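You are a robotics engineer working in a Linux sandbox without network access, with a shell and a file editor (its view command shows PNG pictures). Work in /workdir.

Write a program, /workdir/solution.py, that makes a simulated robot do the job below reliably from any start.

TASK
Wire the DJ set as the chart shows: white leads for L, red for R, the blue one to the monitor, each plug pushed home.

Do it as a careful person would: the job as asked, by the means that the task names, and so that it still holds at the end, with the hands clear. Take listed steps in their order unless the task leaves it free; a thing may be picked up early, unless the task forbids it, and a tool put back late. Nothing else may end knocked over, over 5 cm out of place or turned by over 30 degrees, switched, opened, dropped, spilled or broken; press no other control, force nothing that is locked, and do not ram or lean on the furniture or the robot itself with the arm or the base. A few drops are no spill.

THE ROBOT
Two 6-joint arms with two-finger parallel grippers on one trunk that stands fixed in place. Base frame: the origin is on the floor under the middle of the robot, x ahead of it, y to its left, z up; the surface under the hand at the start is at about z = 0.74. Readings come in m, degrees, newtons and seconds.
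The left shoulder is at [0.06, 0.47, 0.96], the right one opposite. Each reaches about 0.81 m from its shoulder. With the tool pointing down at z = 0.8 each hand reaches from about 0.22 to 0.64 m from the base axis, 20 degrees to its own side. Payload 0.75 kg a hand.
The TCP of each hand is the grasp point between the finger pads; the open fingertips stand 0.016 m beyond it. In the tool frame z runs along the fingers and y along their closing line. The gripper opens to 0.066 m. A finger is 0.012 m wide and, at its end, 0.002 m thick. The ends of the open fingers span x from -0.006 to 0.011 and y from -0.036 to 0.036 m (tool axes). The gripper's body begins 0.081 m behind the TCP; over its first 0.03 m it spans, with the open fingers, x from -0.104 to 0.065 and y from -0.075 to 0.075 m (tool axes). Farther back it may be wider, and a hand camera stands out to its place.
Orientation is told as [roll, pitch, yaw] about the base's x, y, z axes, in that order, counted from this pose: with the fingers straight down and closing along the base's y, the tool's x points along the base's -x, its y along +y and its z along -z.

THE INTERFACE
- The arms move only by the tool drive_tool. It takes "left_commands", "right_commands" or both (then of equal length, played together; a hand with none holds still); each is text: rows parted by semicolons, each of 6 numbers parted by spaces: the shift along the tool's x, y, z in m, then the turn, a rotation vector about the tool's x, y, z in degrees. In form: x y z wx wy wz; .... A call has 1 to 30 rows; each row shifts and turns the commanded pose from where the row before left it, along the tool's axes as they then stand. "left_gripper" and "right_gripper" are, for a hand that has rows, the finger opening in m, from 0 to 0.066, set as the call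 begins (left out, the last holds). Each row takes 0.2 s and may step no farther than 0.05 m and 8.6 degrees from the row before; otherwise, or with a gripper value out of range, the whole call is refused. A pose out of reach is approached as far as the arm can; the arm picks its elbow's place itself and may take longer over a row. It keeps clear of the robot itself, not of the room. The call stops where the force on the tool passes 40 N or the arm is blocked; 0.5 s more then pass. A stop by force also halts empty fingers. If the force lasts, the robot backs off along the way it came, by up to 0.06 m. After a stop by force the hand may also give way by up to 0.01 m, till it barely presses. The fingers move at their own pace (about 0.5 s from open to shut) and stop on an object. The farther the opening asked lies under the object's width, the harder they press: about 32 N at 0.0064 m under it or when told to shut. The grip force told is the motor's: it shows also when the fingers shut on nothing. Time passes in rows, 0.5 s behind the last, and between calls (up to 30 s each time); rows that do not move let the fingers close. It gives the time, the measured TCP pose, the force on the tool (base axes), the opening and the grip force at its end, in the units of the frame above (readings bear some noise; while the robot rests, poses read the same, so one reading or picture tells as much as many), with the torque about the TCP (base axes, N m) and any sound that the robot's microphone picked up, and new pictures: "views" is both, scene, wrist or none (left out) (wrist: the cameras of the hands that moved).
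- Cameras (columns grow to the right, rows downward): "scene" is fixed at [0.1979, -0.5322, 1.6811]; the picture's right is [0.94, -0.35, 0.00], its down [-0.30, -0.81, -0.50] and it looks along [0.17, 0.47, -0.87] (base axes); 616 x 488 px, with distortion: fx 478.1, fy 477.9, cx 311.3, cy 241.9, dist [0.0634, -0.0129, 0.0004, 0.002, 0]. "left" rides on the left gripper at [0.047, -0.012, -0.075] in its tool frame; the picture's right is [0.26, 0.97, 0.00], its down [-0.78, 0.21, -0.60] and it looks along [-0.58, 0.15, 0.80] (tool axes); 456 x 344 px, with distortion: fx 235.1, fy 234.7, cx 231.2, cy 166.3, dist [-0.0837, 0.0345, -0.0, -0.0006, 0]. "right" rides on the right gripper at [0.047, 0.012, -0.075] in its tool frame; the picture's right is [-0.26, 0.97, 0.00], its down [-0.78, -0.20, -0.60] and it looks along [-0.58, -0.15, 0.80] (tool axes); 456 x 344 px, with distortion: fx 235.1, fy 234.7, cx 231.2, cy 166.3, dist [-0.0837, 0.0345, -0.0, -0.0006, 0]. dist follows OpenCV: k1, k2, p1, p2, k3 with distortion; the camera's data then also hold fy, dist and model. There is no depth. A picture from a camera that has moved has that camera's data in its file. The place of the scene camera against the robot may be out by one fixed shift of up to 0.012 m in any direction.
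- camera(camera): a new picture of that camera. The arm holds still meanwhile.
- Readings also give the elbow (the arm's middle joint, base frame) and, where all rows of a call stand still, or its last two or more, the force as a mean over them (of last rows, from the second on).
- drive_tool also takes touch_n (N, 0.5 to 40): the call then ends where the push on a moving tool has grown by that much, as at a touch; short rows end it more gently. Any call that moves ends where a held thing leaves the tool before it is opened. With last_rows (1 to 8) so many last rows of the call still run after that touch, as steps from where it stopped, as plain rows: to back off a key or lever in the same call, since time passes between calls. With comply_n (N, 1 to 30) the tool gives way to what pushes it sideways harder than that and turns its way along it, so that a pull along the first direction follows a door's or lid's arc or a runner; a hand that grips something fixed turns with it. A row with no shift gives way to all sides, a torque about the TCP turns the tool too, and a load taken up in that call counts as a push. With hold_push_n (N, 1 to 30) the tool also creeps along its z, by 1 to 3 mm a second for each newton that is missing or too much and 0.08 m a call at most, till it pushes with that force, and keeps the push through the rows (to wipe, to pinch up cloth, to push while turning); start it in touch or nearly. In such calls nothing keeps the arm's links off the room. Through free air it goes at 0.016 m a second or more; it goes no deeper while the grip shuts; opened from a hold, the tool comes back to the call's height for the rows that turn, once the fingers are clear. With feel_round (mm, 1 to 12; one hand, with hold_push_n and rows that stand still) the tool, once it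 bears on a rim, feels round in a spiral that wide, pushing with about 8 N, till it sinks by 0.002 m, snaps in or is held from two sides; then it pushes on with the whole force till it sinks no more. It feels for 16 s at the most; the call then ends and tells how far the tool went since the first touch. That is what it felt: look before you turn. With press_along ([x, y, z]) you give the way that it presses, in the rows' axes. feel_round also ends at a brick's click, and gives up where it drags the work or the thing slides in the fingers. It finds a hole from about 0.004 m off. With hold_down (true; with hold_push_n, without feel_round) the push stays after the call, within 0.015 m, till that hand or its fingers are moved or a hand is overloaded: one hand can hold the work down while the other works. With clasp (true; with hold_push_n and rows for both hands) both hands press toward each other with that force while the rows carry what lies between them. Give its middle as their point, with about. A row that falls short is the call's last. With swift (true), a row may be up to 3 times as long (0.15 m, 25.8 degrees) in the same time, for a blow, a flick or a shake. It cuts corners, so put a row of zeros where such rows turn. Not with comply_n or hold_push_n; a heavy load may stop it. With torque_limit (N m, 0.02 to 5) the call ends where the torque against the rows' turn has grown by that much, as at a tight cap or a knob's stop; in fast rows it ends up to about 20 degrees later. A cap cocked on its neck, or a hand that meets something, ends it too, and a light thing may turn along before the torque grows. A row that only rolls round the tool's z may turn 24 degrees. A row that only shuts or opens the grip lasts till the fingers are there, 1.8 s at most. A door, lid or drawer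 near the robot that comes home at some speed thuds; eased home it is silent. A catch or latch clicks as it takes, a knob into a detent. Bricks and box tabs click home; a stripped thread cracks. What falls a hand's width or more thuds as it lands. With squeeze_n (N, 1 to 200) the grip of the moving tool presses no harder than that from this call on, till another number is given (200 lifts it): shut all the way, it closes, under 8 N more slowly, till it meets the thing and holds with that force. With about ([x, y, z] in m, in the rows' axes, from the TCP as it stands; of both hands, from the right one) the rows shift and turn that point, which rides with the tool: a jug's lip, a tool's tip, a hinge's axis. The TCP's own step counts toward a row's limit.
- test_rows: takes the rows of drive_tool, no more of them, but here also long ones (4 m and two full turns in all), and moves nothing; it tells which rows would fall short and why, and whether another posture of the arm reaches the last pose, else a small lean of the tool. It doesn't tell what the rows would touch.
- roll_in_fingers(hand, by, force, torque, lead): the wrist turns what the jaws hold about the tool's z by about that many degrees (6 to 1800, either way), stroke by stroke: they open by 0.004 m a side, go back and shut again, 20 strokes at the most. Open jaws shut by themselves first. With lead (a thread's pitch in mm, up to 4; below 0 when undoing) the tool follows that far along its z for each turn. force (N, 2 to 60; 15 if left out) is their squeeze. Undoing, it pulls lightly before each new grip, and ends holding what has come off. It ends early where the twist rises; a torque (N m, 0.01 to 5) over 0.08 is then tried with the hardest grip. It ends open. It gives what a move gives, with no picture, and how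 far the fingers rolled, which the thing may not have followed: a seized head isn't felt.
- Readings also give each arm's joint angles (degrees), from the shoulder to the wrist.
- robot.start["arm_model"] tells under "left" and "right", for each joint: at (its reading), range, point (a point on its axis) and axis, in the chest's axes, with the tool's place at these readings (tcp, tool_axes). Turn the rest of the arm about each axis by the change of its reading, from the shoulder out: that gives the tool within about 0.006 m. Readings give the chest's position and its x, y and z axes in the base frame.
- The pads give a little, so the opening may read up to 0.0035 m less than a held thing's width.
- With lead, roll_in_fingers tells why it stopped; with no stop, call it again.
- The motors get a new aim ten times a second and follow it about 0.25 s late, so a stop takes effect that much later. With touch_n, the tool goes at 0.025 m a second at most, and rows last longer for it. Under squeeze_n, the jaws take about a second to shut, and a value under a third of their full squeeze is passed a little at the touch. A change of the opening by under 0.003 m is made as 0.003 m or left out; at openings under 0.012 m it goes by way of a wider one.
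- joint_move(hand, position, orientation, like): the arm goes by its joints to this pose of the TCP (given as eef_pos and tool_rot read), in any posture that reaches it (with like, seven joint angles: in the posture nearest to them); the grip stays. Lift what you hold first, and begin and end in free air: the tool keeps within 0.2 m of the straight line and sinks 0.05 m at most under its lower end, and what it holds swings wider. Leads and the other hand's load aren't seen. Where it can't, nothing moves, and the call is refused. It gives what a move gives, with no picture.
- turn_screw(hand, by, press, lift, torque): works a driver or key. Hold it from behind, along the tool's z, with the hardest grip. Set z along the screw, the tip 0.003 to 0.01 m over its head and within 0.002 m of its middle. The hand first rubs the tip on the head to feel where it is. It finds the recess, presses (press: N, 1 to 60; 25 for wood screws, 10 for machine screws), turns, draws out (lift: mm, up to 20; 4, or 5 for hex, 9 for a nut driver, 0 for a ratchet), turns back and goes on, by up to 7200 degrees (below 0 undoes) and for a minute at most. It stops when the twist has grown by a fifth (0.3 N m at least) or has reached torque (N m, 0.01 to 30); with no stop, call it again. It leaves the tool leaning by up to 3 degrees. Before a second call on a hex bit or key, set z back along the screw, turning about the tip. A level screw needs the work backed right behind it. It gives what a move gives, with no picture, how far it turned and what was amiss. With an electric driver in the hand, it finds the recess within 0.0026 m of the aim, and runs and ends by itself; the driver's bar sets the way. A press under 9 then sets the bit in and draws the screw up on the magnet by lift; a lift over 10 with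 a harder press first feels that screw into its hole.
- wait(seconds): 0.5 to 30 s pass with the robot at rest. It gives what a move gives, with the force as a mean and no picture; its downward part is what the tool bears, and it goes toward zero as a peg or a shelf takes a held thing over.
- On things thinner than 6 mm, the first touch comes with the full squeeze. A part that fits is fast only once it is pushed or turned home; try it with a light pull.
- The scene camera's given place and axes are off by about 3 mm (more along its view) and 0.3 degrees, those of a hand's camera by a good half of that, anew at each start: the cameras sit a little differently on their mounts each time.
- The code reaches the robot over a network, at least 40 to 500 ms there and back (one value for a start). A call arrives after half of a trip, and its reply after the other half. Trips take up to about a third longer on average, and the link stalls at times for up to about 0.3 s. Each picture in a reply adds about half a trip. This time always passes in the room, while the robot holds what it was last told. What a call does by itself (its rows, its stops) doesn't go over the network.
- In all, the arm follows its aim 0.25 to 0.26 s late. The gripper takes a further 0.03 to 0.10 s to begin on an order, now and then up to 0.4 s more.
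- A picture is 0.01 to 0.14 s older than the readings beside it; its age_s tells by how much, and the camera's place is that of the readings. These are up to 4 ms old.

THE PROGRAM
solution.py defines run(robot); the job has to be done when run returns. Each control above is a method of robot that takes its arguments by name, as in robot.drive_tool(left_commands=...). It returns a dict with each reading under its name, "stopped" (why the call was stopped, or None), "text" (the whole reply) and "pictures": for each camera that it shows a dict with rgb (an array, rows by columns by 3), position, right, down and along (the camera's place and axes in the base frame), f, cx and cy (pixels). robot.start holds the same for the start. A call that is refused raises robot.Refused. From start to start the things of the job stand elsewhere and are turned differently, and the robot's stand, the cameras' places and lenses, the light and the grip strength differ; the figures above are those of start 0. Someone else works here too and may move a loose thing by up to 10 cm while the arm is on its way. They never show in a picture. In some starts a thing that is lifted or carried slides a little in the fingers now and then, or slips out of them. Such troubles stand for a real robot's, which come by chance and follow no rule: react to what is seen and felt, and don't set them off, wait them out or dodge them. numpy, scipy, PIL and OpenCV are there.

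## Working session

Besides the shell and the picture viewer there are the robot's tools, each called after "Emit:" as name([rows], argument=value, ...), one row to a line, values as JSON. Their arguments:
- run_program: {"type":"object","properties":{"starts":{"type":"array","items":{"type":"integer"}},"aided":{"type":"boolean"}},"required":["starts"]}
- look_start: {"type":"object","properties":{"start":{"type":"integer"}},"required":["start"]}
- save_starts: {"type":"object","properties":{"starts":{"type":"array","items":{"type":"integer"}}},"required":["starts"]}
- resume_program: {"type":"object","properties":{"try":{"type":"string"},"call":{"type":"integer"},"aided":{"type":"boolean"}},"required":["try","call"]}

Start 0 reads:
clock: 0.0
left_eef_pos: [0.3356, 0.1118, 1.0184]
left_tool_rot: [0.6, 0.5, 0.0]
left_wrist_force: [-0.1, 0.1, -0.4]
left_moment: [0.03, 0.03, 0.0]
left_opening: 0.0659
left_gripper_force: 0.1
left_joint angles: [52.4, 19.2, 0.0, 71.8, 0.1, 89.8, 52.3]
left_elbow: [0.1538, 0.3472, 1.2239]
right_eef_pos: [0.3646, -0.2049, 1.0224]
right_tool_rot: [-0.3, 0.5, 0.1]
right_wrist_force: [-0.2, 0.5, 0.3]
right_moment: [-0.02, -0.01, -0.01]
right_opening: 0.0659
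right_gripper_force: 0.0
right_joint angles: [41.0, 9.2, 0.0, 85.5, 0.1, 85.9, 40.9]
right_elbow: [0.1409, -0.4001, 1.2471]
chest position: [-0.0, 0.0001, 0.9599]
chest axes: [[1.0, 0.0004, 0.0], [-0.0004, 1.0, 0.0], [0.0, 0.0, 1.0]]
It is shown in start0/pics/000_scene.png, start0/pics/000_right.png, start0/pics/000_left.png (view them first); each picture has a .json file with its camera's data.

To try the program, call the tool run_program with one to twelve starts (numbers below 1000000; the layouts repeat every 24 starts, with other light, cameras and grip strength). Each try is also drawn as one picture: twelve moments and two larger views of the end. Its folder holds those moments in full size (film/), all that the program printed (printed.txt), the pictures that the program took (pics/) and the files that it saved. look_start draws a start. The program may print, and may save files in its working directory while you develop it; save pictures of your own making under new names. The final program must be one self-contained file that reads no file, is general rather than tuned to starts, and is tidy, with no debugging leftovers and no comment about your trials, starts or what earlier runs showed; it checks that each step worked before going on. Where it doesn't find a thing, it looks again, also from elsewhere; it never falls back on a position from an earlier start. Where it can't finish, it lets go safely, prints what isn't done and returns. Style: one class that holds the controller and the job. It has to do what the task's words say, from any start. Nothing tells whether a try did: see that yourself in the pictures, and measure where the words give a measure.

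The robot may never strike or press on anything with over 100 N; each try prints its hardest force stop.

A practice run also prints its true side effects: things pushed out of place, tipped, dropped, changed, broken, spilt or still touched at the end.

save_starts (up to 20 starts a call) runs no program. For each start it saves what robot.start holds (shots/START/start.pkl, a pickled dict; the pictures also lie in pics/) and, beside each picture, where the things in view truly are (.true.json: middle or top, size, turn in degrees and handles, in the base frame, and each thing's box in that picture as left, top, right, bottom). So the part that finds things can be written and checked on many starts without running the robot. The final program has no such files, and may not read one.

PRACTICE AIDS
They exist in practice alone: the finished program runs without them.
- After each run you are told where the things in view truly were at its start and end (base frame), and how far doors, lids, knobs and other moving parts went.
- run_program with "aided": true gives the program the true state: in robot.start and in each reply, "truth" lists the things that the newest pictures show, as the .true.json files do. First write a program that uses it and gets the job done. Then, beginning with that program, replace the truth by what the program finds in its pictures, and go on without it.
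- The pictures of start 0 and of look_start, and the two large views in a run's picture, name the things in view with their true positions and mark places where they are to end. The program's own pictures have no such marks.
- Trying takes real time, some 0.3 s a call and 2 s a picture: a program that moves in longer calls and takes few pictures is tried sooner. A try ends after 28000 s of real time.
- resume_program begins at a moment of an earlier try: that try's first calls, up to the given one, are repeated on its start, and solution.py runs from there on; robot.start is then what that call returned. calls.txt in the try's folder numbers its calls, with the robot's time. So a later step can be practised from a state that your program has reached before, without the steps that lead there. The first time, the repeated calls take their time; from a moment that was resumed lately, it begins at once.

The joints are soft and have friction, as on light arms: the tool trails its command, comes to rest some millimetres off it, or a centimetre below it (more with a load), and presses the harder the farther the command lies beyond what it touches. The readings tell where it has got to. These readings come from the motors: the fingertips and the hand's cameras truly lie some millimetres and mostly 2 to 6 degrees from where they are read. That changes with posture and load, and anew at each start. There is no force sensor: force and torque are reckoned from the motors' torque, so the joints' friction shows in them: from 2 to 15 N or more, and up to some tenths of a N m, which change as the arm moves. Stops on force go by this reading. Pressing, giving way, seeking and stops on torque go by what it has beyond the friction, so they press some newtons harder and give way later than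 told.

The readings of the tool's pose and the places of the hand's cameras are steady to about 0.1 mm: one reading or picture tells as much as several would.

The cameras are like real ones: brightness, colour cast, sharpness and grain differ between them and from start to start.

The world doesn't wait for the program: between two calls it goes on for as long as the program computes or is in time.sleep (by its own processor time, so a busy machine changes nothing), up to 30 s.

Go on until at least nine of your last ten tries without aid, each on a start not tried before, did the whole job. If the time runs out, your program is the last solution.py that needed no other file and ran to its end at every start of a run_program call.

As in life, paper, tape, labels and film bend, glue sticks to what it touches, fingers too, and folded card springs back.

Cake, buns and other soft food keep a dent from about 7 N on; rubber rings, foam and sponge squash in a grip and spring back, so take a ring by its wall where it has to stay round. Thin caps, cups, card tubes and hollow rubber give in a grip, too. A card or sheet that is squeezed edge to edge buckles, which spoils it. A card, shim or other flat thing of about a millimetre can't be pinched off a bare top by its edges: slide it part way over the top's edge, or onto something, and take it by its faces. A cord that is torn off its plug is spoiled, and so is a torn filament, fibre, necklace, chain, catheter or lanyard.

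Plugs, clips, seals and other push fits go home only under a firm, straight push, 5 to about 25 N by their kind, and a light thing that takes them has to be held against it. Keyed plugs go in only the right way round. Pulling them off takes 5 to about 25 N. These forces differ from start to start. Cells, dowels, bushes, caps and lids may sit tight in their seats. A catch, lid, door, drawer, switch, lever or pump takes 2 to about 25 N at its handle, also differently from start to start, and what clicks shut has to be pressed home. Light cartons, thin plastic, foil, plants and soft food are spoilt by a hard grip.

```bash
cd /workdir; ls -laR . | head -50; cat start0/pics/*.json
```

```text
.:
total 16
drwxr-xr-x  4 agent agent 4096 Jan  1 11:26 .
drwxr-xr-x 22 root  root  4096 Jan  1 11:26 ..
drwxr-xr-x  2 agent agent 4096 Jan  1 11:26 pics
drwxr-xr-x  3 agent agent 4096 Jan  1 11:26 start0

./pics:
total 8
drwxr-xr-x 2 agent agent 4096 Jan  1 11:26 .
drwxr-xr-x 4 agent agent 4096 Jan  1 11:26 ..

./start0:
total 12
drwxr-xr-x 3 agent agent 4096 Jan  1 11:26 .
drwxr-xr-x 4 agent agent 4096 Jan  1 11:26 ..
drwxr-xr-x 2 agent agent 4096 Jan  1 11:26 pics

./start0/pics:
total 872
drwxr-xr-x 2 agent agent   4096 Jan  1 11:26 .
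drwxr-xr-x 3 agent agent   4096 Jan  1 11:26 ..
-rw-r--r-- 1 agent agent    274 Jan  1  1970 000_left.json
-rw-r--r-- 1 agent agent 222435 Jan  1  1970 000_left.png
-rw-r--r-- 1 agent agent    276 Jan  1  1970 000_right.json
-rw-r--r-- 1 agent agent 226107 Jan  1  1970 000_right.png
-rw-r--r-- 1 agent agent    273 Jan  1  1970 000_scene.json
-rw-r--r-- 1 agent agent 415941 Jan  1  1970 000_scene.png
{"position": [0.2888, 0.0987, 1.0944], "right": [-0.256, 0.9665, 0.0125], "down": [0.7804, 0.1991, 0.5928], "along": [0.5705, 0.1616, -0.8053], "f": 235.1, "cx": 231.2, "cy": 166.3, "fy": 234.7, "dist": [-0.0837, 0.0345, -0.0, -0.0006, 0], "model": "radial", "age_s": 0.021}{"position": [0.3172, -0.192, 1.0978], "right": [0.2538, 0.9673, -0.0072], "down": [0.7806, -0.2004, 0.592], "along": [0.5711, -0.1558, -0.8059], "f": 235.1, "cx": 231.2, "cy": 166.3, "fy": 234.7, "dist": [-0.0837, 0.0345, -0.0, -0.0006, 0], "model": "radial", "age_s": 0.026}{"position": [0.1979, -0.5322, 1.6811], "right": [0.937, -0.3494, 0.0], "down": [-0.303, -0.8124, -0.4983], "along": [0.1741, 0.4669, -0.867], "f": 478.1, "cx": 311.3, "cy": 241.9, "fy": 477.9, "dist": [0.0634, -0.0129, 0.0004, 0.002, 0], "model": "radial", "age_s": 0.047}
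```

View /workdir/start0/pics/000_scene.png

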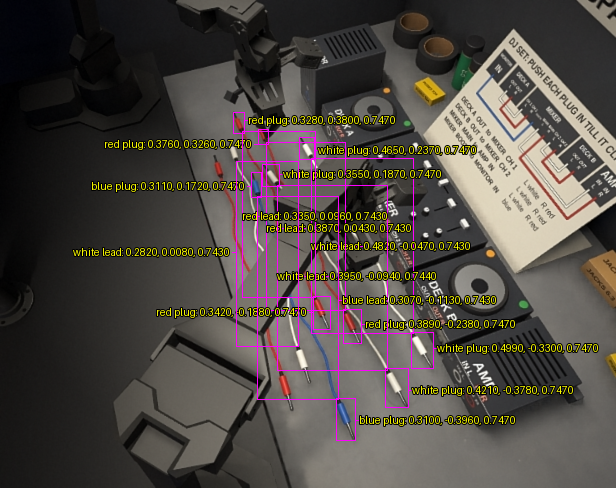

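View /workdir/start0/pics/000_right.png

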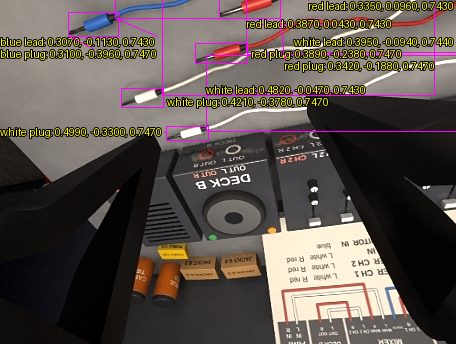

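View /workdir/start0/pics/000_left.png

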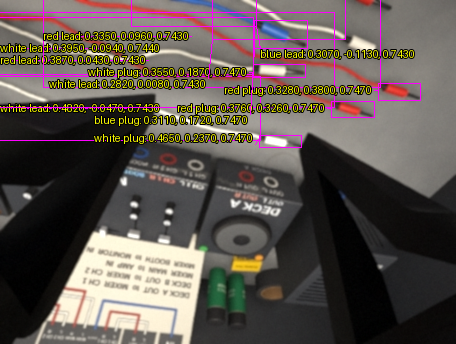

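Emit:
save_starts(starts=[0,1,2,3,4,5,6,7,8,9,10,11,12,13,14,15,16,17,18,19])

```text
shots/0: start.pkl, pics/000_scene.true.json, pics/000_right.true.json, pics/000_left.true.json
shots/1: start.pkl, pics/000_scene.true.json, pics/000_right.true.json, pics/000_left.true.json
shots/2: start.pkl, pics/000_scene.true.json, pics/000_right.true.json, pics/000_left.true.json
shots/3: start.pkl, pics/000_scene.true.json, pics/000_right.true.json, pics/000_left.true.json
shots/4: start.pkl, pics/000_scene.true.json, pics/000_right.true.json, pics/000_left.true.json
shots/5: start.pkl, pics/000_scene.true.json, pics/000_right.true.json, pics/000_left.true.json
shots/6: start.pkl, pics/000_scene.true.json, pics/000_right.true.json, pics/000_left.true.json
shots/7: start.pkl, pics/000_scene.true.json, pics/000_right.true.json, pics/000_left.true.json
shots/8: start.pkl, pics/000_scene.true.json, pics/000_right.true.json, pics/000_left.true.json
shots/9: start.pkl, pics/000_scene.true.json, pics/000_right.true.json, pics/000_left.true.json
shots/10: start.pkl, pics/000_scene.true.json, pics/000_right.true.json, pics/000_left.true.json
shots/11: start.pkl, pics/000_scene.true.json, pics/000_right.true.json, pics/000_left.true.json
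shots/12: start.pkl, pics/000_scene.true.json, pics/000_right.true.json, pics/000_left.true.json
shots/13: start.pkl, pics/000_scene.true.json, pics/000_right.true.json, pics/000_left.true.json
shots/14: start.pkl, pics/000_scene.true.json, pics/000_right.true.json, pics/000_left.true.json
shots/15: start.pkl, pics/000_scene.true.json, pics/000_right.true.json, pics/000_left.true.json
shots/16: start.pkl, pics/000_scene.true.json, pics/000_right.true.json, pics/000_left.true.json
shots/17: start.pkl, pics/000_scene.true.json, pics/000_right.true.json, pics/000_left.true.json
shots/18: start.pkl, pics/000_scene.true.json, pics/000_right.true.json, pics/000_left.true.json
shots/19: start.pkl, pics/000_scene.true.json, pics/000_right.true.json, pics/000_left.true.json
```

```bash
cd /workdir; nproc; free -g; python3 -c "import cv2, scipy, numpy, PIL, sys; print(cv2.__version__, scipy.__version__, numpy.__version__, PIL.__version__, sys.version)"; pip list 2>/dev/null
```

```text
2
               total        used        free      shared  buff/cache   available
Mem:               3           0           3           0           0           3
Swap:              0           0           0
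4.12.0 1.16.1 2.3.5 12.3.0 3.13.15 (main, Aug  5 2026, 12:25:43) [GCC 15.3.0]
```

```bash
cd /workdir; ls -R shots/0; cat shots/0/pics/000_scene.true.json; echo; python3 -c "
import pickle
s=pickle.load(open('shots/0/start.pkl','rb'))
for k,v in s.items():
    if k=='pictures':
        for c,p in v.items():
            print(c,{kk:(vv.shape if hasattr(vv,'shape') and kk=='rgb' else vv) for kk,vv in p.items()})
    else: print(k,':',v)
"
```

```text
shots/0:
pics
start.pkl

shots/0/pics:
000_left.json
000_left.png
000_left.true.json
000_right.json
000_right.png
000_right.true.json
000_scene.json
000_scene.png
000_scene.true.json
{"time_s": 0.0, "things": [{"name": "white lead", "centre": [0.482, -0.047, 0.743], "corners": [[0.467, 0.201, 0.747], [0.497, -0.294, 0.747], [0.497, -0.294, 0.747], [0.467, 0.201, 0.747]], "top_z": 0.747, "box": [311, 158, 413, 333]}, {"name": "white plug", "centre": [0.465, 0.237, 0.747], "size": [0.014, 0.014, 0.076], "yaw": 8.0, "tilt": 90, "foot_top_z": [0.74, 0.754], "box": [299, 137, 314, 159]}, {"name": "white plug", "centre": [0.499, -0.33, 0.747], "size": [0.014, 0.014, 0.076], "yaw": 8.0, "tilt": 90, "foot_top_z": [0.74, 0.754], "box": [411, 332, 433, 368]}, {"name": "red lead", "centre": [0.387, 0.043, 0.743], "corners": [[0.377, 0.29, 0.747], [0.388, -0.202, 0.747], [0.388, -0.202, 0.747], [0.377, 0.29, 0.747]], "top_z": 0.747, "box": [266, 142, 345, 310]}, {"name": "red plug", "centre": [0.376, 0.326, 0.747], "size": [0.014, 0.014, 0.076], "yaw": 33.0, "tilt": 90, "foot_top_z": [0.74, 0.754], "box": [258, 129, 268, 144]}, {"name": "red plug", "centre": [0.389, -0.238, 0.747], "size": [0.014, 0.014, 0.076], "yaw": 7.0, "tilt": 90, "foot_top_z": [0.74, 0.754], "box": [343, 309, 361, 343]}, {"name": "white lead", "centre": [0.395, -0.094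, 0.744], "corners": [[0.362, 0.152, 0.747], [0.419, -0.342, 0.747], [0.419, -0.342, 0.747], [0.362, 0.152, 0.747]], "top_z": 0.747, "box": [277, 185, 387, 370]}, {"name": "white plug", "centre": [0.355, 0.187, 0.747], "size": [0.014, 0.014, 0.076], "yaw": 12.0, "tilt": 90, "foot_top_z": [0.739, 0.755], "box": [262, 164, 279, 186]}, {"name": "white plug", "centre": [0.421, -0.378, 0.747], "size": [0.014, 0.014, 0.076], "yaw": -176.0, "tilt": 90, "foot_top_z": [0.739, 0.755], "box": [385, 368, 408, 407]}, {"name": "red lead", "centre": [0.335, 0.096, 0.743], "corners": [[0.329, 0.344, 0.747], [0.341, -0.152, 0.747], [0.341, -0.152, 0.747], [0.329, 0.344, 0.747]], "top_z": 0.747, "box": [242, 131, 315, 297]}, {"name": "red plug", "centre": [0.328, 0.38, 0.747], "size": [0.014, 0.014, 0.076], "yaw": 176.0, "tilt": 90, "foot_top_z": [0.74, 0.754], "box": [233, 112, 244, 133]}, {"name": "red plug", "centre": [0.342, -0.188, 0.747], "size": [0.014, 0.014, 0.076], "yaw": 177.0, "tilt": 90, "foot_top_z": [0.74, 0.754], "box": [313, 296, 330, 329]}, {"name": "blue lead", "centre": [0.307, -0.113, 0.743], "corners": [[0.308, 0.136, 0.747], [0.309, -0.36, 0.747], [0.309, -0.36, 0.747], [0.308, 0.136, 0.747]], "top_z": 0.747, "box": [257, 196, 338, 399]}, {"name": "blue plug", "centre": [0.311, 0.172, 0.747], "size": [0.014, 0.014, 0.076], "yaw": 0.0, "tilt": 90, "foot_top_z": [0.74, 0.754], "box": [251, 172, 261, 197]}, {"name": "blue plug", "centre": [0.31, -0.396, 0.747], "size": [0.014, 0.014, 0.076], "yaw": 178.0, "tilt": 90, "foot_top_z": [0.74, 0.754], "box": [336, 398, 355, 440]}, {"name": "white lead", "centre": [0.282, 0.008, 0.743], "corners": [[0.273, -0.24, 0.747], [0.273, -0.24, 0.747], [0.289, 0.256, 0.747], [0.289, 0.256, 0.747]], "top_z": 0.747, "box": [236, 161, 298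, 346]}]}
stopped : None
text : clock: 0.0
left_eef_pos: [0.3356, 0.1118, 1.0184]
left_tool_rot: [0.6, 0.5, 0.0]
left_wrist_force: [-0.1, 0.1, -0.4]
left_moment: [0.03, 0.03, 0.0]
left_opening: 0.0659
left_gripper_force: 0.1
left_joint angles: [52.4, 19.2, 0.0, 71.8, 0.1, 89.8, 52.3]
left_elbow: [0.1538, 0.3472, 1.2239]
right_eef_pos: [0.3646, -0.2049, 1.0224]
right_tool_rot: [-0.3, 0.5, 0.1]
right_wrist_force: [-0.2, 0.5, 0.3]
right_moment: [-0.02, -0.01, -0.01]
right_opening: 0.0659
right_gripper_force: 0.0
right_joint angles: [41.0, 9.2, 0.0, 85.5, 0.1, 85.9, 40.9]
right_elbow: [0.1409, -0.4001, 1.2471]
chest position: [-0.0, 0.0001, 0.9599]
chest axes: [[1.0, 0.0004, 0.0], [-0.0004, 1.0, 0.0], [0.0, 0.0, 1.0]]
clock : 0.0
left_eef_pos : [0.3356, 0.1118, 1.0184]
left_tool_rot : [0.6, 0.5, 0.0]
left_wrist_force : [-0.1, 0.1, -0.4]
left_moment : [0.03, 0.03, 0.0]
left_opening : 0.0659
left_gripper_force : 0.1
left_joint angles : [52.4, 19.2, 0.0, 71.8, 0.1, 89.8, 52.3]
left_elbow : [0.1538, 0.3472, 1.2239]
right_eef_pos : [0.3646, -0.2049, 1.0224]
right_tool_rot : [-0.3, 0.5, 0.1]
right_wrist_force : [-0.2, 0.5, 0.3]
right_moment : [-0.02, -0.01, -0.01]
right_opening : 0.0659
right_gripper_force : 0.0
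right_joint angles : [41.0, 9.2, 0.0, 85.5, 0.1, 85.9, 40.9]
right_elbow : [0.1409, -0.4001, 1.2471]
chest position : [-0.0, 0.0001, 0.9599]
chest axes : [[1.0, 0.0004, 0.0], [-0.0004, 1.0, 0.0], [0.0, 0.0, 1.0]]
scene {'position': array([ 0.1979, -0.5322,  1.6811]), 'right': array([ 0.937 , -0.3494,  0.    ]), 'down': array([-0.303 , -0.8124, -0.4983]), 'along': array([ 0.1741,  0.4669, -0.867 ]), 'f': 478.1, 'cx': 311.3, 'cy': 241.9, 'fy': 477.9, 'dist': array([ 0.0634, -0.0129,  0.0004,  0.002 ,  0.    ]), 'model': 'radial', 'age_s': 0.047, 'rgb': (488, 616, 3)}
right {'position': array([ 0.3172, -0.192 ,  1.0978]), 'right': array([ 0.2538,  0.9673, -0.0072]), 'down': array([ 0.7806, -0.2004,  0.592 ]), 'along': array([ 0.5711, -0.1558, -0.8059]), 'f': 235.1, 'cx': 231.2, 'cy': 166.3, 'fy': 234.7, 'dist': array([-0.0837,  0.0345, -0.    , -0.0006,  0.    ]), 'model': 'radial', 'age_s': 0.026, 'rgb': (344, 456, 3)}
left {'position': array([0.2888, 0.0987, 1.0944]), 'right': array([-0.256 ,  0.9665,  0.0125]), 'down': array([0.7804, 0.1991, 0.5928]), 'along': array([ 0.5705,  0.1616, -0.8053]), 'f': 235.1, 'cx': 231.2, 'cy': 166.3, 'fy': 234.7, 'dist': array([-0.0837,  0.0345, -0.    , -0.0006,  0.    ]), 'model': 'radial', 'age_s': 0.021, 'rgb': (344, 456, 3)}
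arm_model : {'left': {'at': [52.42, 19.21, 0.0, 71.85, 0.06, 89.76, 52.35], 'range': [[-175.0, 175.0], [-104.0, 70.0], [0.0, 0.0], [2.0, 178.0], [-175.0, 175.0], [-105.0, 126.0], [-175.0, 175.0]], 'point': [[0.06, 0.47, -0.0481], [0.06, 0.47, 0.0], [0.06, 0.47, 0.0], [0.1545, 0.3472, 0.2637], [0.2764, 0.1887, 0.26], [0.3374, 0.1095, 0.2582], [0.3364, 0.1106, 0.1535]], 'axis': [[0.0, 0.0, -1.0], [0.7925, 0.6099, 0.0], [0.0, 0.0, 0.0], [0.7925, 0.6099, 0.0], [-0.6098, 0.7924, 0.0184], [0.7925, 0.6099, -0.001], [0.0094, -0.0106, 0.9999]], 'slides': [False, False, False, False, False, False, False], 'tcp': [0.3356, 0.1116, 0.0585], 'tool_axes': [[-1.0, 0.0004, 0.0086], [0.0005, 0.9999, 0.0106], [-0.0086, 0.0106, -0.9999]]}, 'right': {'at': [41.01, 9.19, 0.0, 85.5, 0.09, 85.92, 40.86], 'range': [[-175.0, 175.0], [-104.0, 70.0], [0.0, 0.0], [2.0, 178.0], [-175.0, 175.0], [-105.0, 126.0], [-175.0, 175.0]], 'point': [[0.06, -0.47, -0.048], [0.06, -0.47, 0.0], [0.06, -0.47, 0.0], [0.1405, -0.4, 0.2866], [0.2909, -0.2692, 0.2703], [0.3662, -0.2038, 0.2621], [0.3652, -0.2044, 0.1574]], 'axis': [[0.0, 0.0, 1.0], [-0.6561, 0.7547, 0.0], [0.0, 0.0, 0.0], [-0.6561, 0.7547, 0.0], [0.7521, 0.6539, -0.0817], [-0.656, 0.7547, 0.0016], [-0.009, -0.0058, -0.9999]], 'slides': [False, False, False, False, False, False, False], 'tcp': [0.3644, -0.205, 0.0624], 'tool_axes': [[-1.0, -0.0016, 0.0082], [-0.0016, 1.0, -0.0057], [-0.0082, -0.0058, -1.0]]}}
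```

Emit:
save_starts(starts=[20,21,22,23])

```text
shots/20: start.pkl, pics/000_scene.true.json, pics/000_right.true.json, pics/000_left.true.json
shots/21: start.pkl, pics/000_scene.true.json, pics/000_right.true.json, pics/000_left.true.json
shots/22: start.pkl, pics/000_scene.true.json, pics/000_right.true.json, pics/000_left.true.json
shots/23: start.pkl, pics/000_scene.true.json, pics/000_right.true.json, pics/000_left.true.json
```

```bash
cd /workdir; mkdir -p dev v; python3 -c "
import cv2
for s in [0,1,2,3]:
    im=cv2.imread(f'shots/{s}/pics/000_scene.png')
    cv2.imwrite(f'v/s{s}.png',cv2.resize(im,None,fx=2.2,fy=2.2,interpolation=cv2.INTER_CUBIC))
"
```

```text
(no output)
```

View /workdir/v/s0.png

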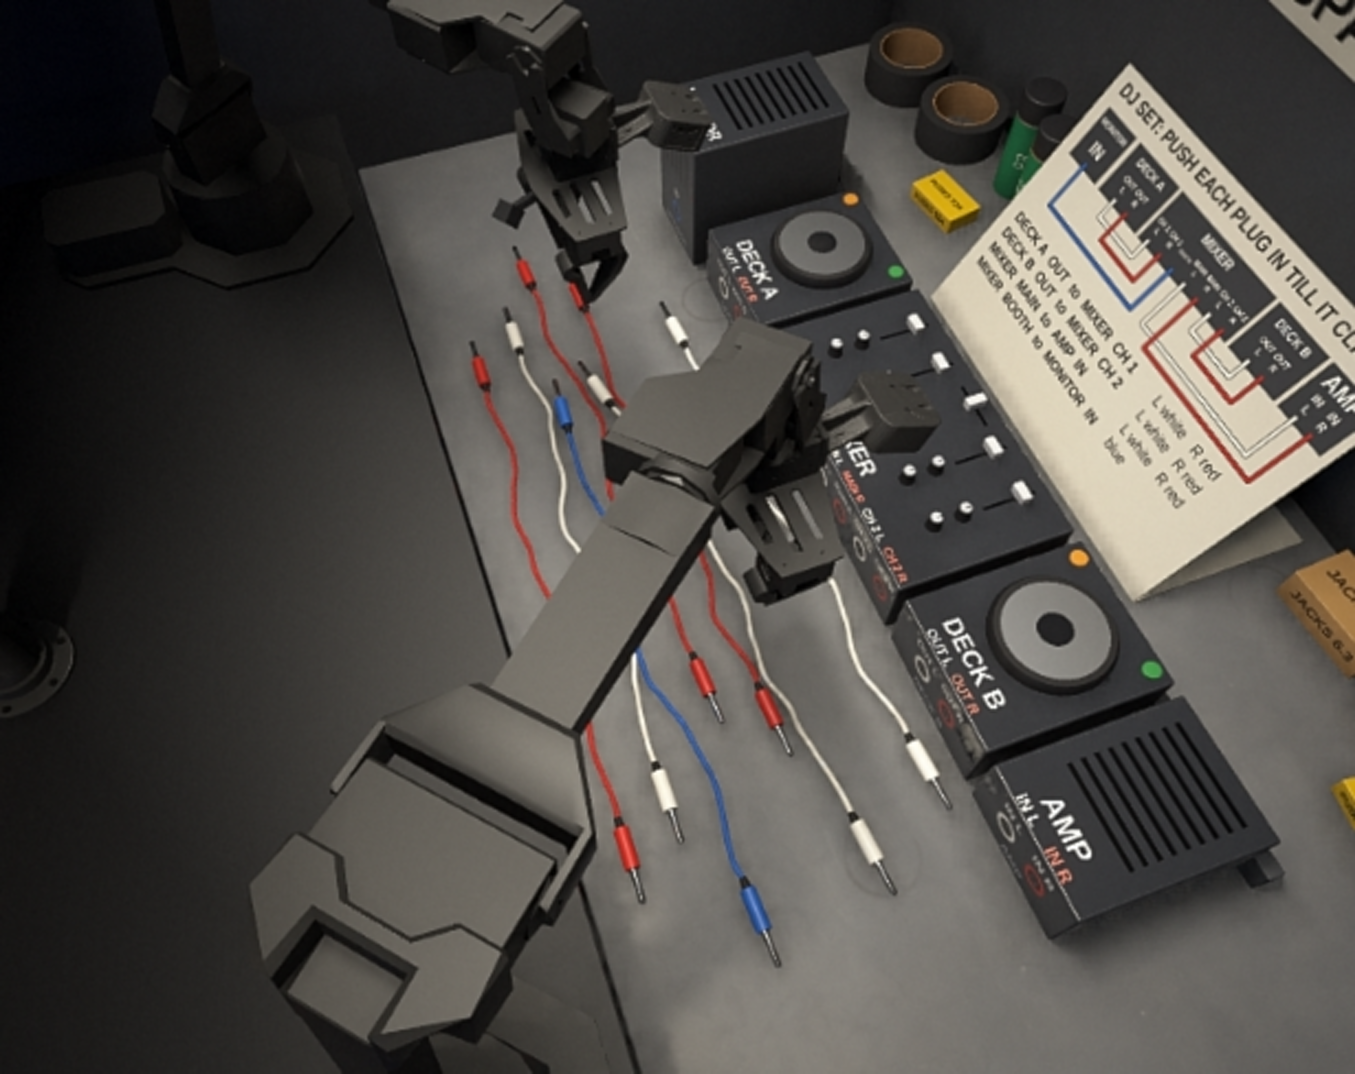

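View /workdir/v/s1.png

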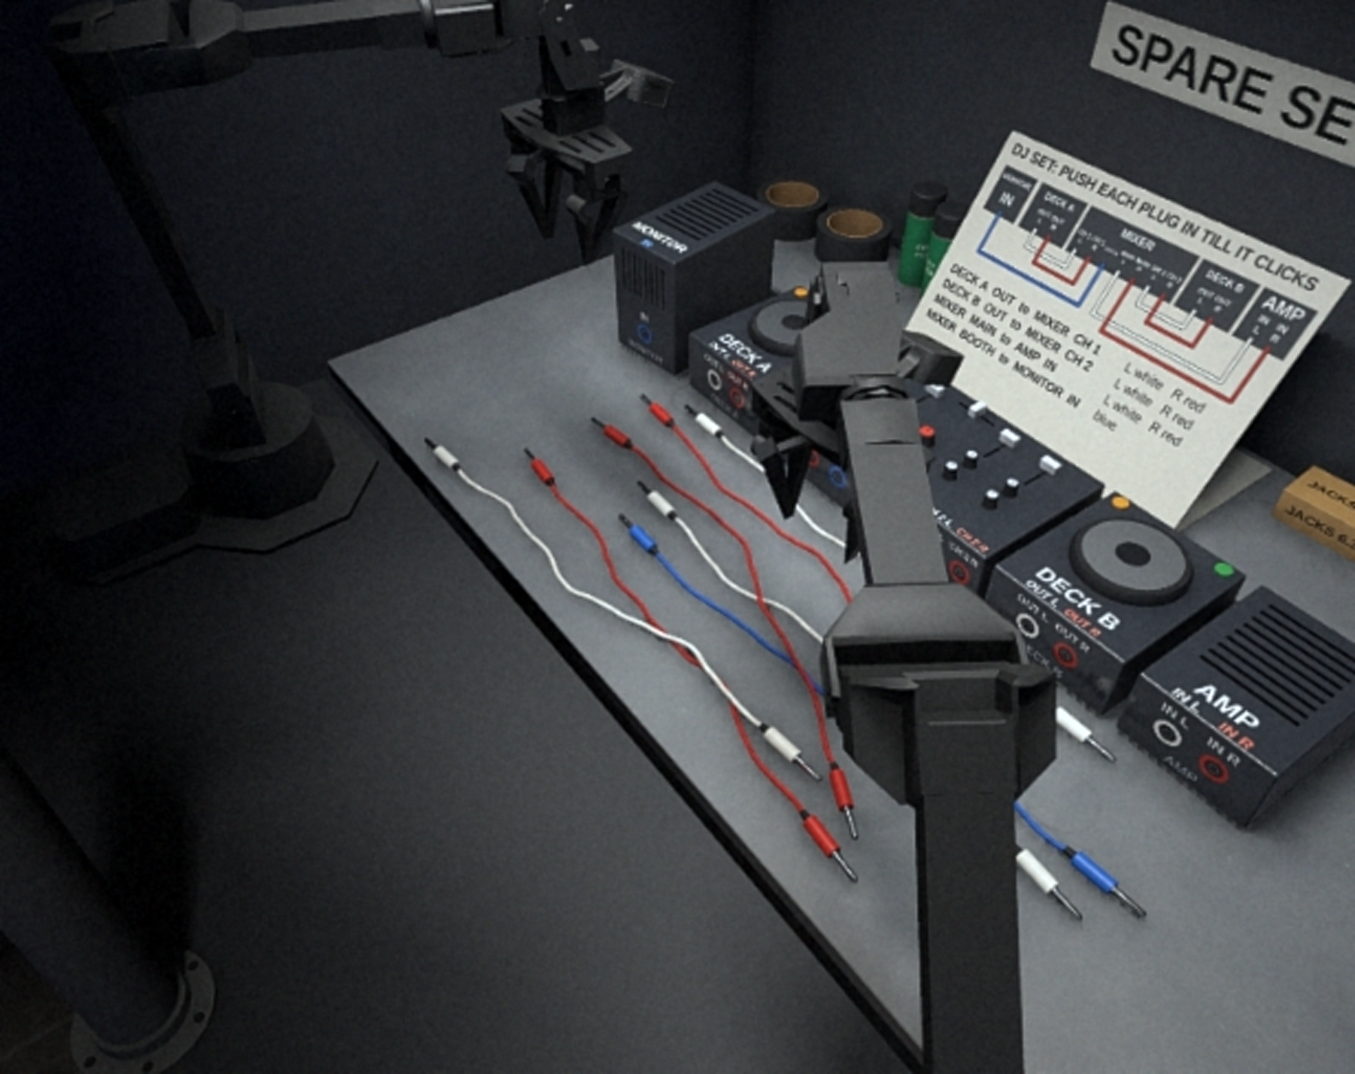

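```bash
cd /workdir; python3 -c "
import cv2, numpy as np, pickle
for g in range(4):
    ims=[]
    for s in range(6*g,6*g+6):
        im=cv2.imread(f'shots/{s}/pics/000_scene.png')
        print(s, im.shape)
        im=cv2.resize(im,(616,488))
        cv2.putText(im,str(s),(10,30),0,1,(0,255,255),2)
        ims.append(im)
    cv2.imwrite(f'v/m{g}.png',np.vstack([np.hstack(ims[:3]),np.hstack(ims[3:])]))
for s in range(24):
    st=pickle.load(open(f'shots/{s}/start.pkl','rb'))
    p=st['pictures']['scene']
    print(s,p['position'],p['along'],p['f'],st['pictures']['left']['f'],st['pictures']['left']['rgb'].shape, st['left_eef_pos'],st['right_eef_pos'],st['chest position'], st['arm_model']['left']['point'][1])
"
```

```text
0 (488, 616, 3)
1 (488, 616, 3)
2 (488, 616, 3)
3 (488, 616, 3)
4 (488, 616, 3)
5 (488, 616, 3)
6 (488, 616, 3)
7 (488, 616, 3)
8 (488, 616, 3)
9 (488, 616, 3)
10 (488, 616, 3)
11 (488, 616, 3)
12 (488, 616, 3)
13 (488, 616, 3)
14 (488, 616, 3)
15 (488, 616, 3)
16 (488, 616, 3)
17 (488, 616, 3)
18 (488, 616, 3)
19 (488, 616, 3)
20 (488, 616, 3)
21 (488, 616, 3)
22 (488, 616, 3)
23 (488, 616, 3)
0 [ 0.1979 -0.5322  1.6811] [ 0.1741  0.4669 -0.867 ] 478.1 235.1 (344, 456, 3) [0.3356, 0.1118, 1.0184] [0.3646, -0.2049, 1.0224] [-0.0, 0.0001, 0.9599] [0.06, 0.47, 0.0]
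1 [-0.1046 -0.4688  1.5957] [ 0.4267  0.5728 -0.6999] 499.7 235.1 (344, 456, 3) [0.3718, 0.3542, 1.0653] [0.3532, -0.0186, 0.9882] [-0.0001, -0.0002, 0.9599] [0.06, 0.47, 0.0]
2 [ 0.1204 -0.7413  1.4528] [ 0.2807  0.6946 -0.6624] 499.2 235.1 (344, 456, 3) [0.28, 0.0759, 1.0775] [0.266, -0.1154, 1.0668] [0.0, 0.0, 0.9599] [0.06, 0.47, 0.0]
3 [0.2671 0.3765 1.8012] [ 0.1198 -0.252  -0.9603] 510.3 235.1 (344, 456, 3) [0.3589, 0.2153, 1.0163] [0.3318, -0.1235, 1.0563] [-0.0001, 0.0, 0.9599] [0.06, 0.47, 0.0]
4 [ 0.2724 -0.8155  1.4057] [ 0.134   0.7663 -0.6284] 497.9 235.1 (344, 456, 3) [0.3381, 0.106, 0.9902] [0.3066, -0.1784, 1.1018] [0.0, 0.0001, 0.9602] [0.06, 0.47, 0.0]
5 [-0.3231 -1.004   2.1154] [ 0.3564  0.5932 -0.7218] 651.6 235.1 (344, 456, 3) [0.3222, 0.1477, 1.0588] [0.3343, -0.1174, 1.0341] [0.0002, 0.0, 0.9601] [0.06, 0.47, 0.0]
6 [ 0.2937 -0.6835  1.4614] [ 0.1218  0.7344 -0.6676] 459.9 235.1 (344, 456, 3) [0.3406, 0.243, 1.0348] [0.2896, -0.0209, 1.0432] [-0.0001, -0.0, 0.96] [0.06, 0.47, 0.0]
7 [ 0.1532 -1.0256  1.5417] [ 0.2016  0.8079 -0.5538] 651.6 235.1 (344, 456, 3) [0.2984, 0.1913, 1.0855] [0.334, -0.1161, 1.0502] [-0.0001, -0.0, 0.9601] [0.06, 0.47, 0.0]
8 [ 0.1517 -0.7466  1.5132] [ 0.2361  0.6708 -0.703 ] 517.9 235.1 (344, 456, 3) [0.3263, 0.1375, 0.9896] [0.3004, -0.188, 1.1127] [-0.0, 0.0, 0.9599] [0.06, 0.47, 0.0]
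9 [ 0.2121 -0.7092  1.6828] [ 0.1403  0.5763 -0.8051] 456.1 235.1 (344, 456, 3) [0.3321, 0.1229, 1.0105] [0.2664, -0.1152, 1.0836] [0.0, -0.0001, 0.96] [0.06, 0.47, 0.0]
10 [0.2736 0.0824 1.9082] [ 0.0473  0.053  -0.9975] 470.0 235.1 (344, 456, 3) [0.4179, 0.3754, 1.0587] [0.2881, -0.0326, 1.0582] [-0.0, -0.0, 0.9601] [0.06, 0.47, 0.0]
11 [ 0.0893 -0.8185  1.9312] [ 0.2108  0.5846 -0.7835] 651.6 235.1 (344, 456, 3) [0.371, 0.1942, 1.0359] [0.3342, -0.1165, 1.0227] [0.0, 0.0001, 0.96] [0.06, 0.47, 0.0]
12 [-0.1331  0.0032  1.4805] [ 0.5149  0.0225 -0.8569] 266.5 235.1 (344, 456, 3) [0.2617, 0.124, 1.0947] [0.331, -0.1261, 1.0208] [-0.0, 0.0001, 0.9599] [0.06, 0.47, 0.0]
13 [ 0.1533 -0.8662  1.4072] [ 0.3091  0.7366 -0.6015] 495.3 235.1 (344, 456, 3) [0.3403, 0.0981, 1.033] [0.3212, -0.1494, 1.0167] [-0.0001, 0.0, 0.9602] [0.06, 0.47, 0.0]
14 [ 0.1388 -0.6736  1.8822] [ 0.2235  0.5764 -0.786 ] 651.3 235.1 (344, 456, 3) [0.4379, 0.3842, 1.0194] [0.3488, -0.0626, 1.0342] [0.0, 0.0001, 0.9601] [0.06, 0.47, 0.0]
15 [-0.2141 -1.3577  1.8752] [ 0.3169  0.7421 -0.5906] 651.6 235.1 (344, 456, 3) [0.3187, 0.1544, 1.0404] [0.329, -0.1317, 1.053] [-0.0001, -0.0001, 0.96] [0.06, 0.47, 0.0]
16 [ 0.0498 -0.7677  1.4237] [ 0.3274  0.7287 -0.6015] 543.7 235.1 (344, 456, 3) [0.344, 0.085, 1.042] [0.3103, -0.171, 1.0502] [0.0001, -0.0001, 0.96] [0.06, 0.47, 0.0]
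17 [0.1768 0.4777 1.6743] [ 0.2086 -0.463  -0.8614] 532.4 235.1 (344, 456, 3) [0.3452, 0.0803, 0.9892] [0.3669, -0.2005, 1.0467] [-0.0, 0.0, 0.9599] [0.06, 0.47, 0.0]
18 [0.3505 0.6803 1.6372] [ 0.0739 -0.5066 -0.859 ] 506.9 235.1 (344, 456, 3) [0.309, 0.1746, 1.0693] [0.3497, -0.0558, 1.0302] [-0.0002, -0.0001, 0.96] [0.06, 0.47, 0.0]
19 [ 0.0789 -0.1732  1.8128] [ 0.2389  0.2805 -0.9297] 519.7 235.1 (344, 456, 3) [0.3056, 0.1797, 1.0896] [0.3477, -0.0677, 1.0122] [-0.0, 0.0, 0.9599] [0.06, 0.47, 0.0]
20 [ 0.1867 -0.6674  1.5418] [ 0.2001  0.6579 -0.726 ] 445.0 235.1 (344, 456, 3) [0.3066, 0.1788, 1.0917] [0.2772, -0.0841, 1.0738] [0.0001, 0.0001, 0.9601] [0.06, 0.47, 0.0]
21 [ 0.3151 -0.79    1.4661] [ 0.0971  0.7086 -0.6989] 478.7 235.1 (344, 456, 3) [0.3289, 0.1317, 1.0341] [0.3102, -0.1715, 1.098] [0.0002, 0.0001, 0.96] [0.06, 0.47, 0.0]
22 [ 0.1886 -0.8551  1.4908] [ 0.1943  0.7334 -0.6514] 532.3 235.1 (344, 456, 3) [0.3456, 0.0778, 1.0375] [0.3653, -0.2039, 1.052] [-0.0001, 0.0002, 0.9599] [0.06, 0.47, 0.0]
23 [ 0.3466 -0.1511  1.8025] [ 0.0769  0.2983 -0.9514] 410.9 235.1 (344, 456, 3) [0.3785, 0.3179, 1.043] [0.3517, -0.0377, 0.9884] [-0.0002, -0.0001, 0.96] [0.06, 0.47, 0.0]
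```

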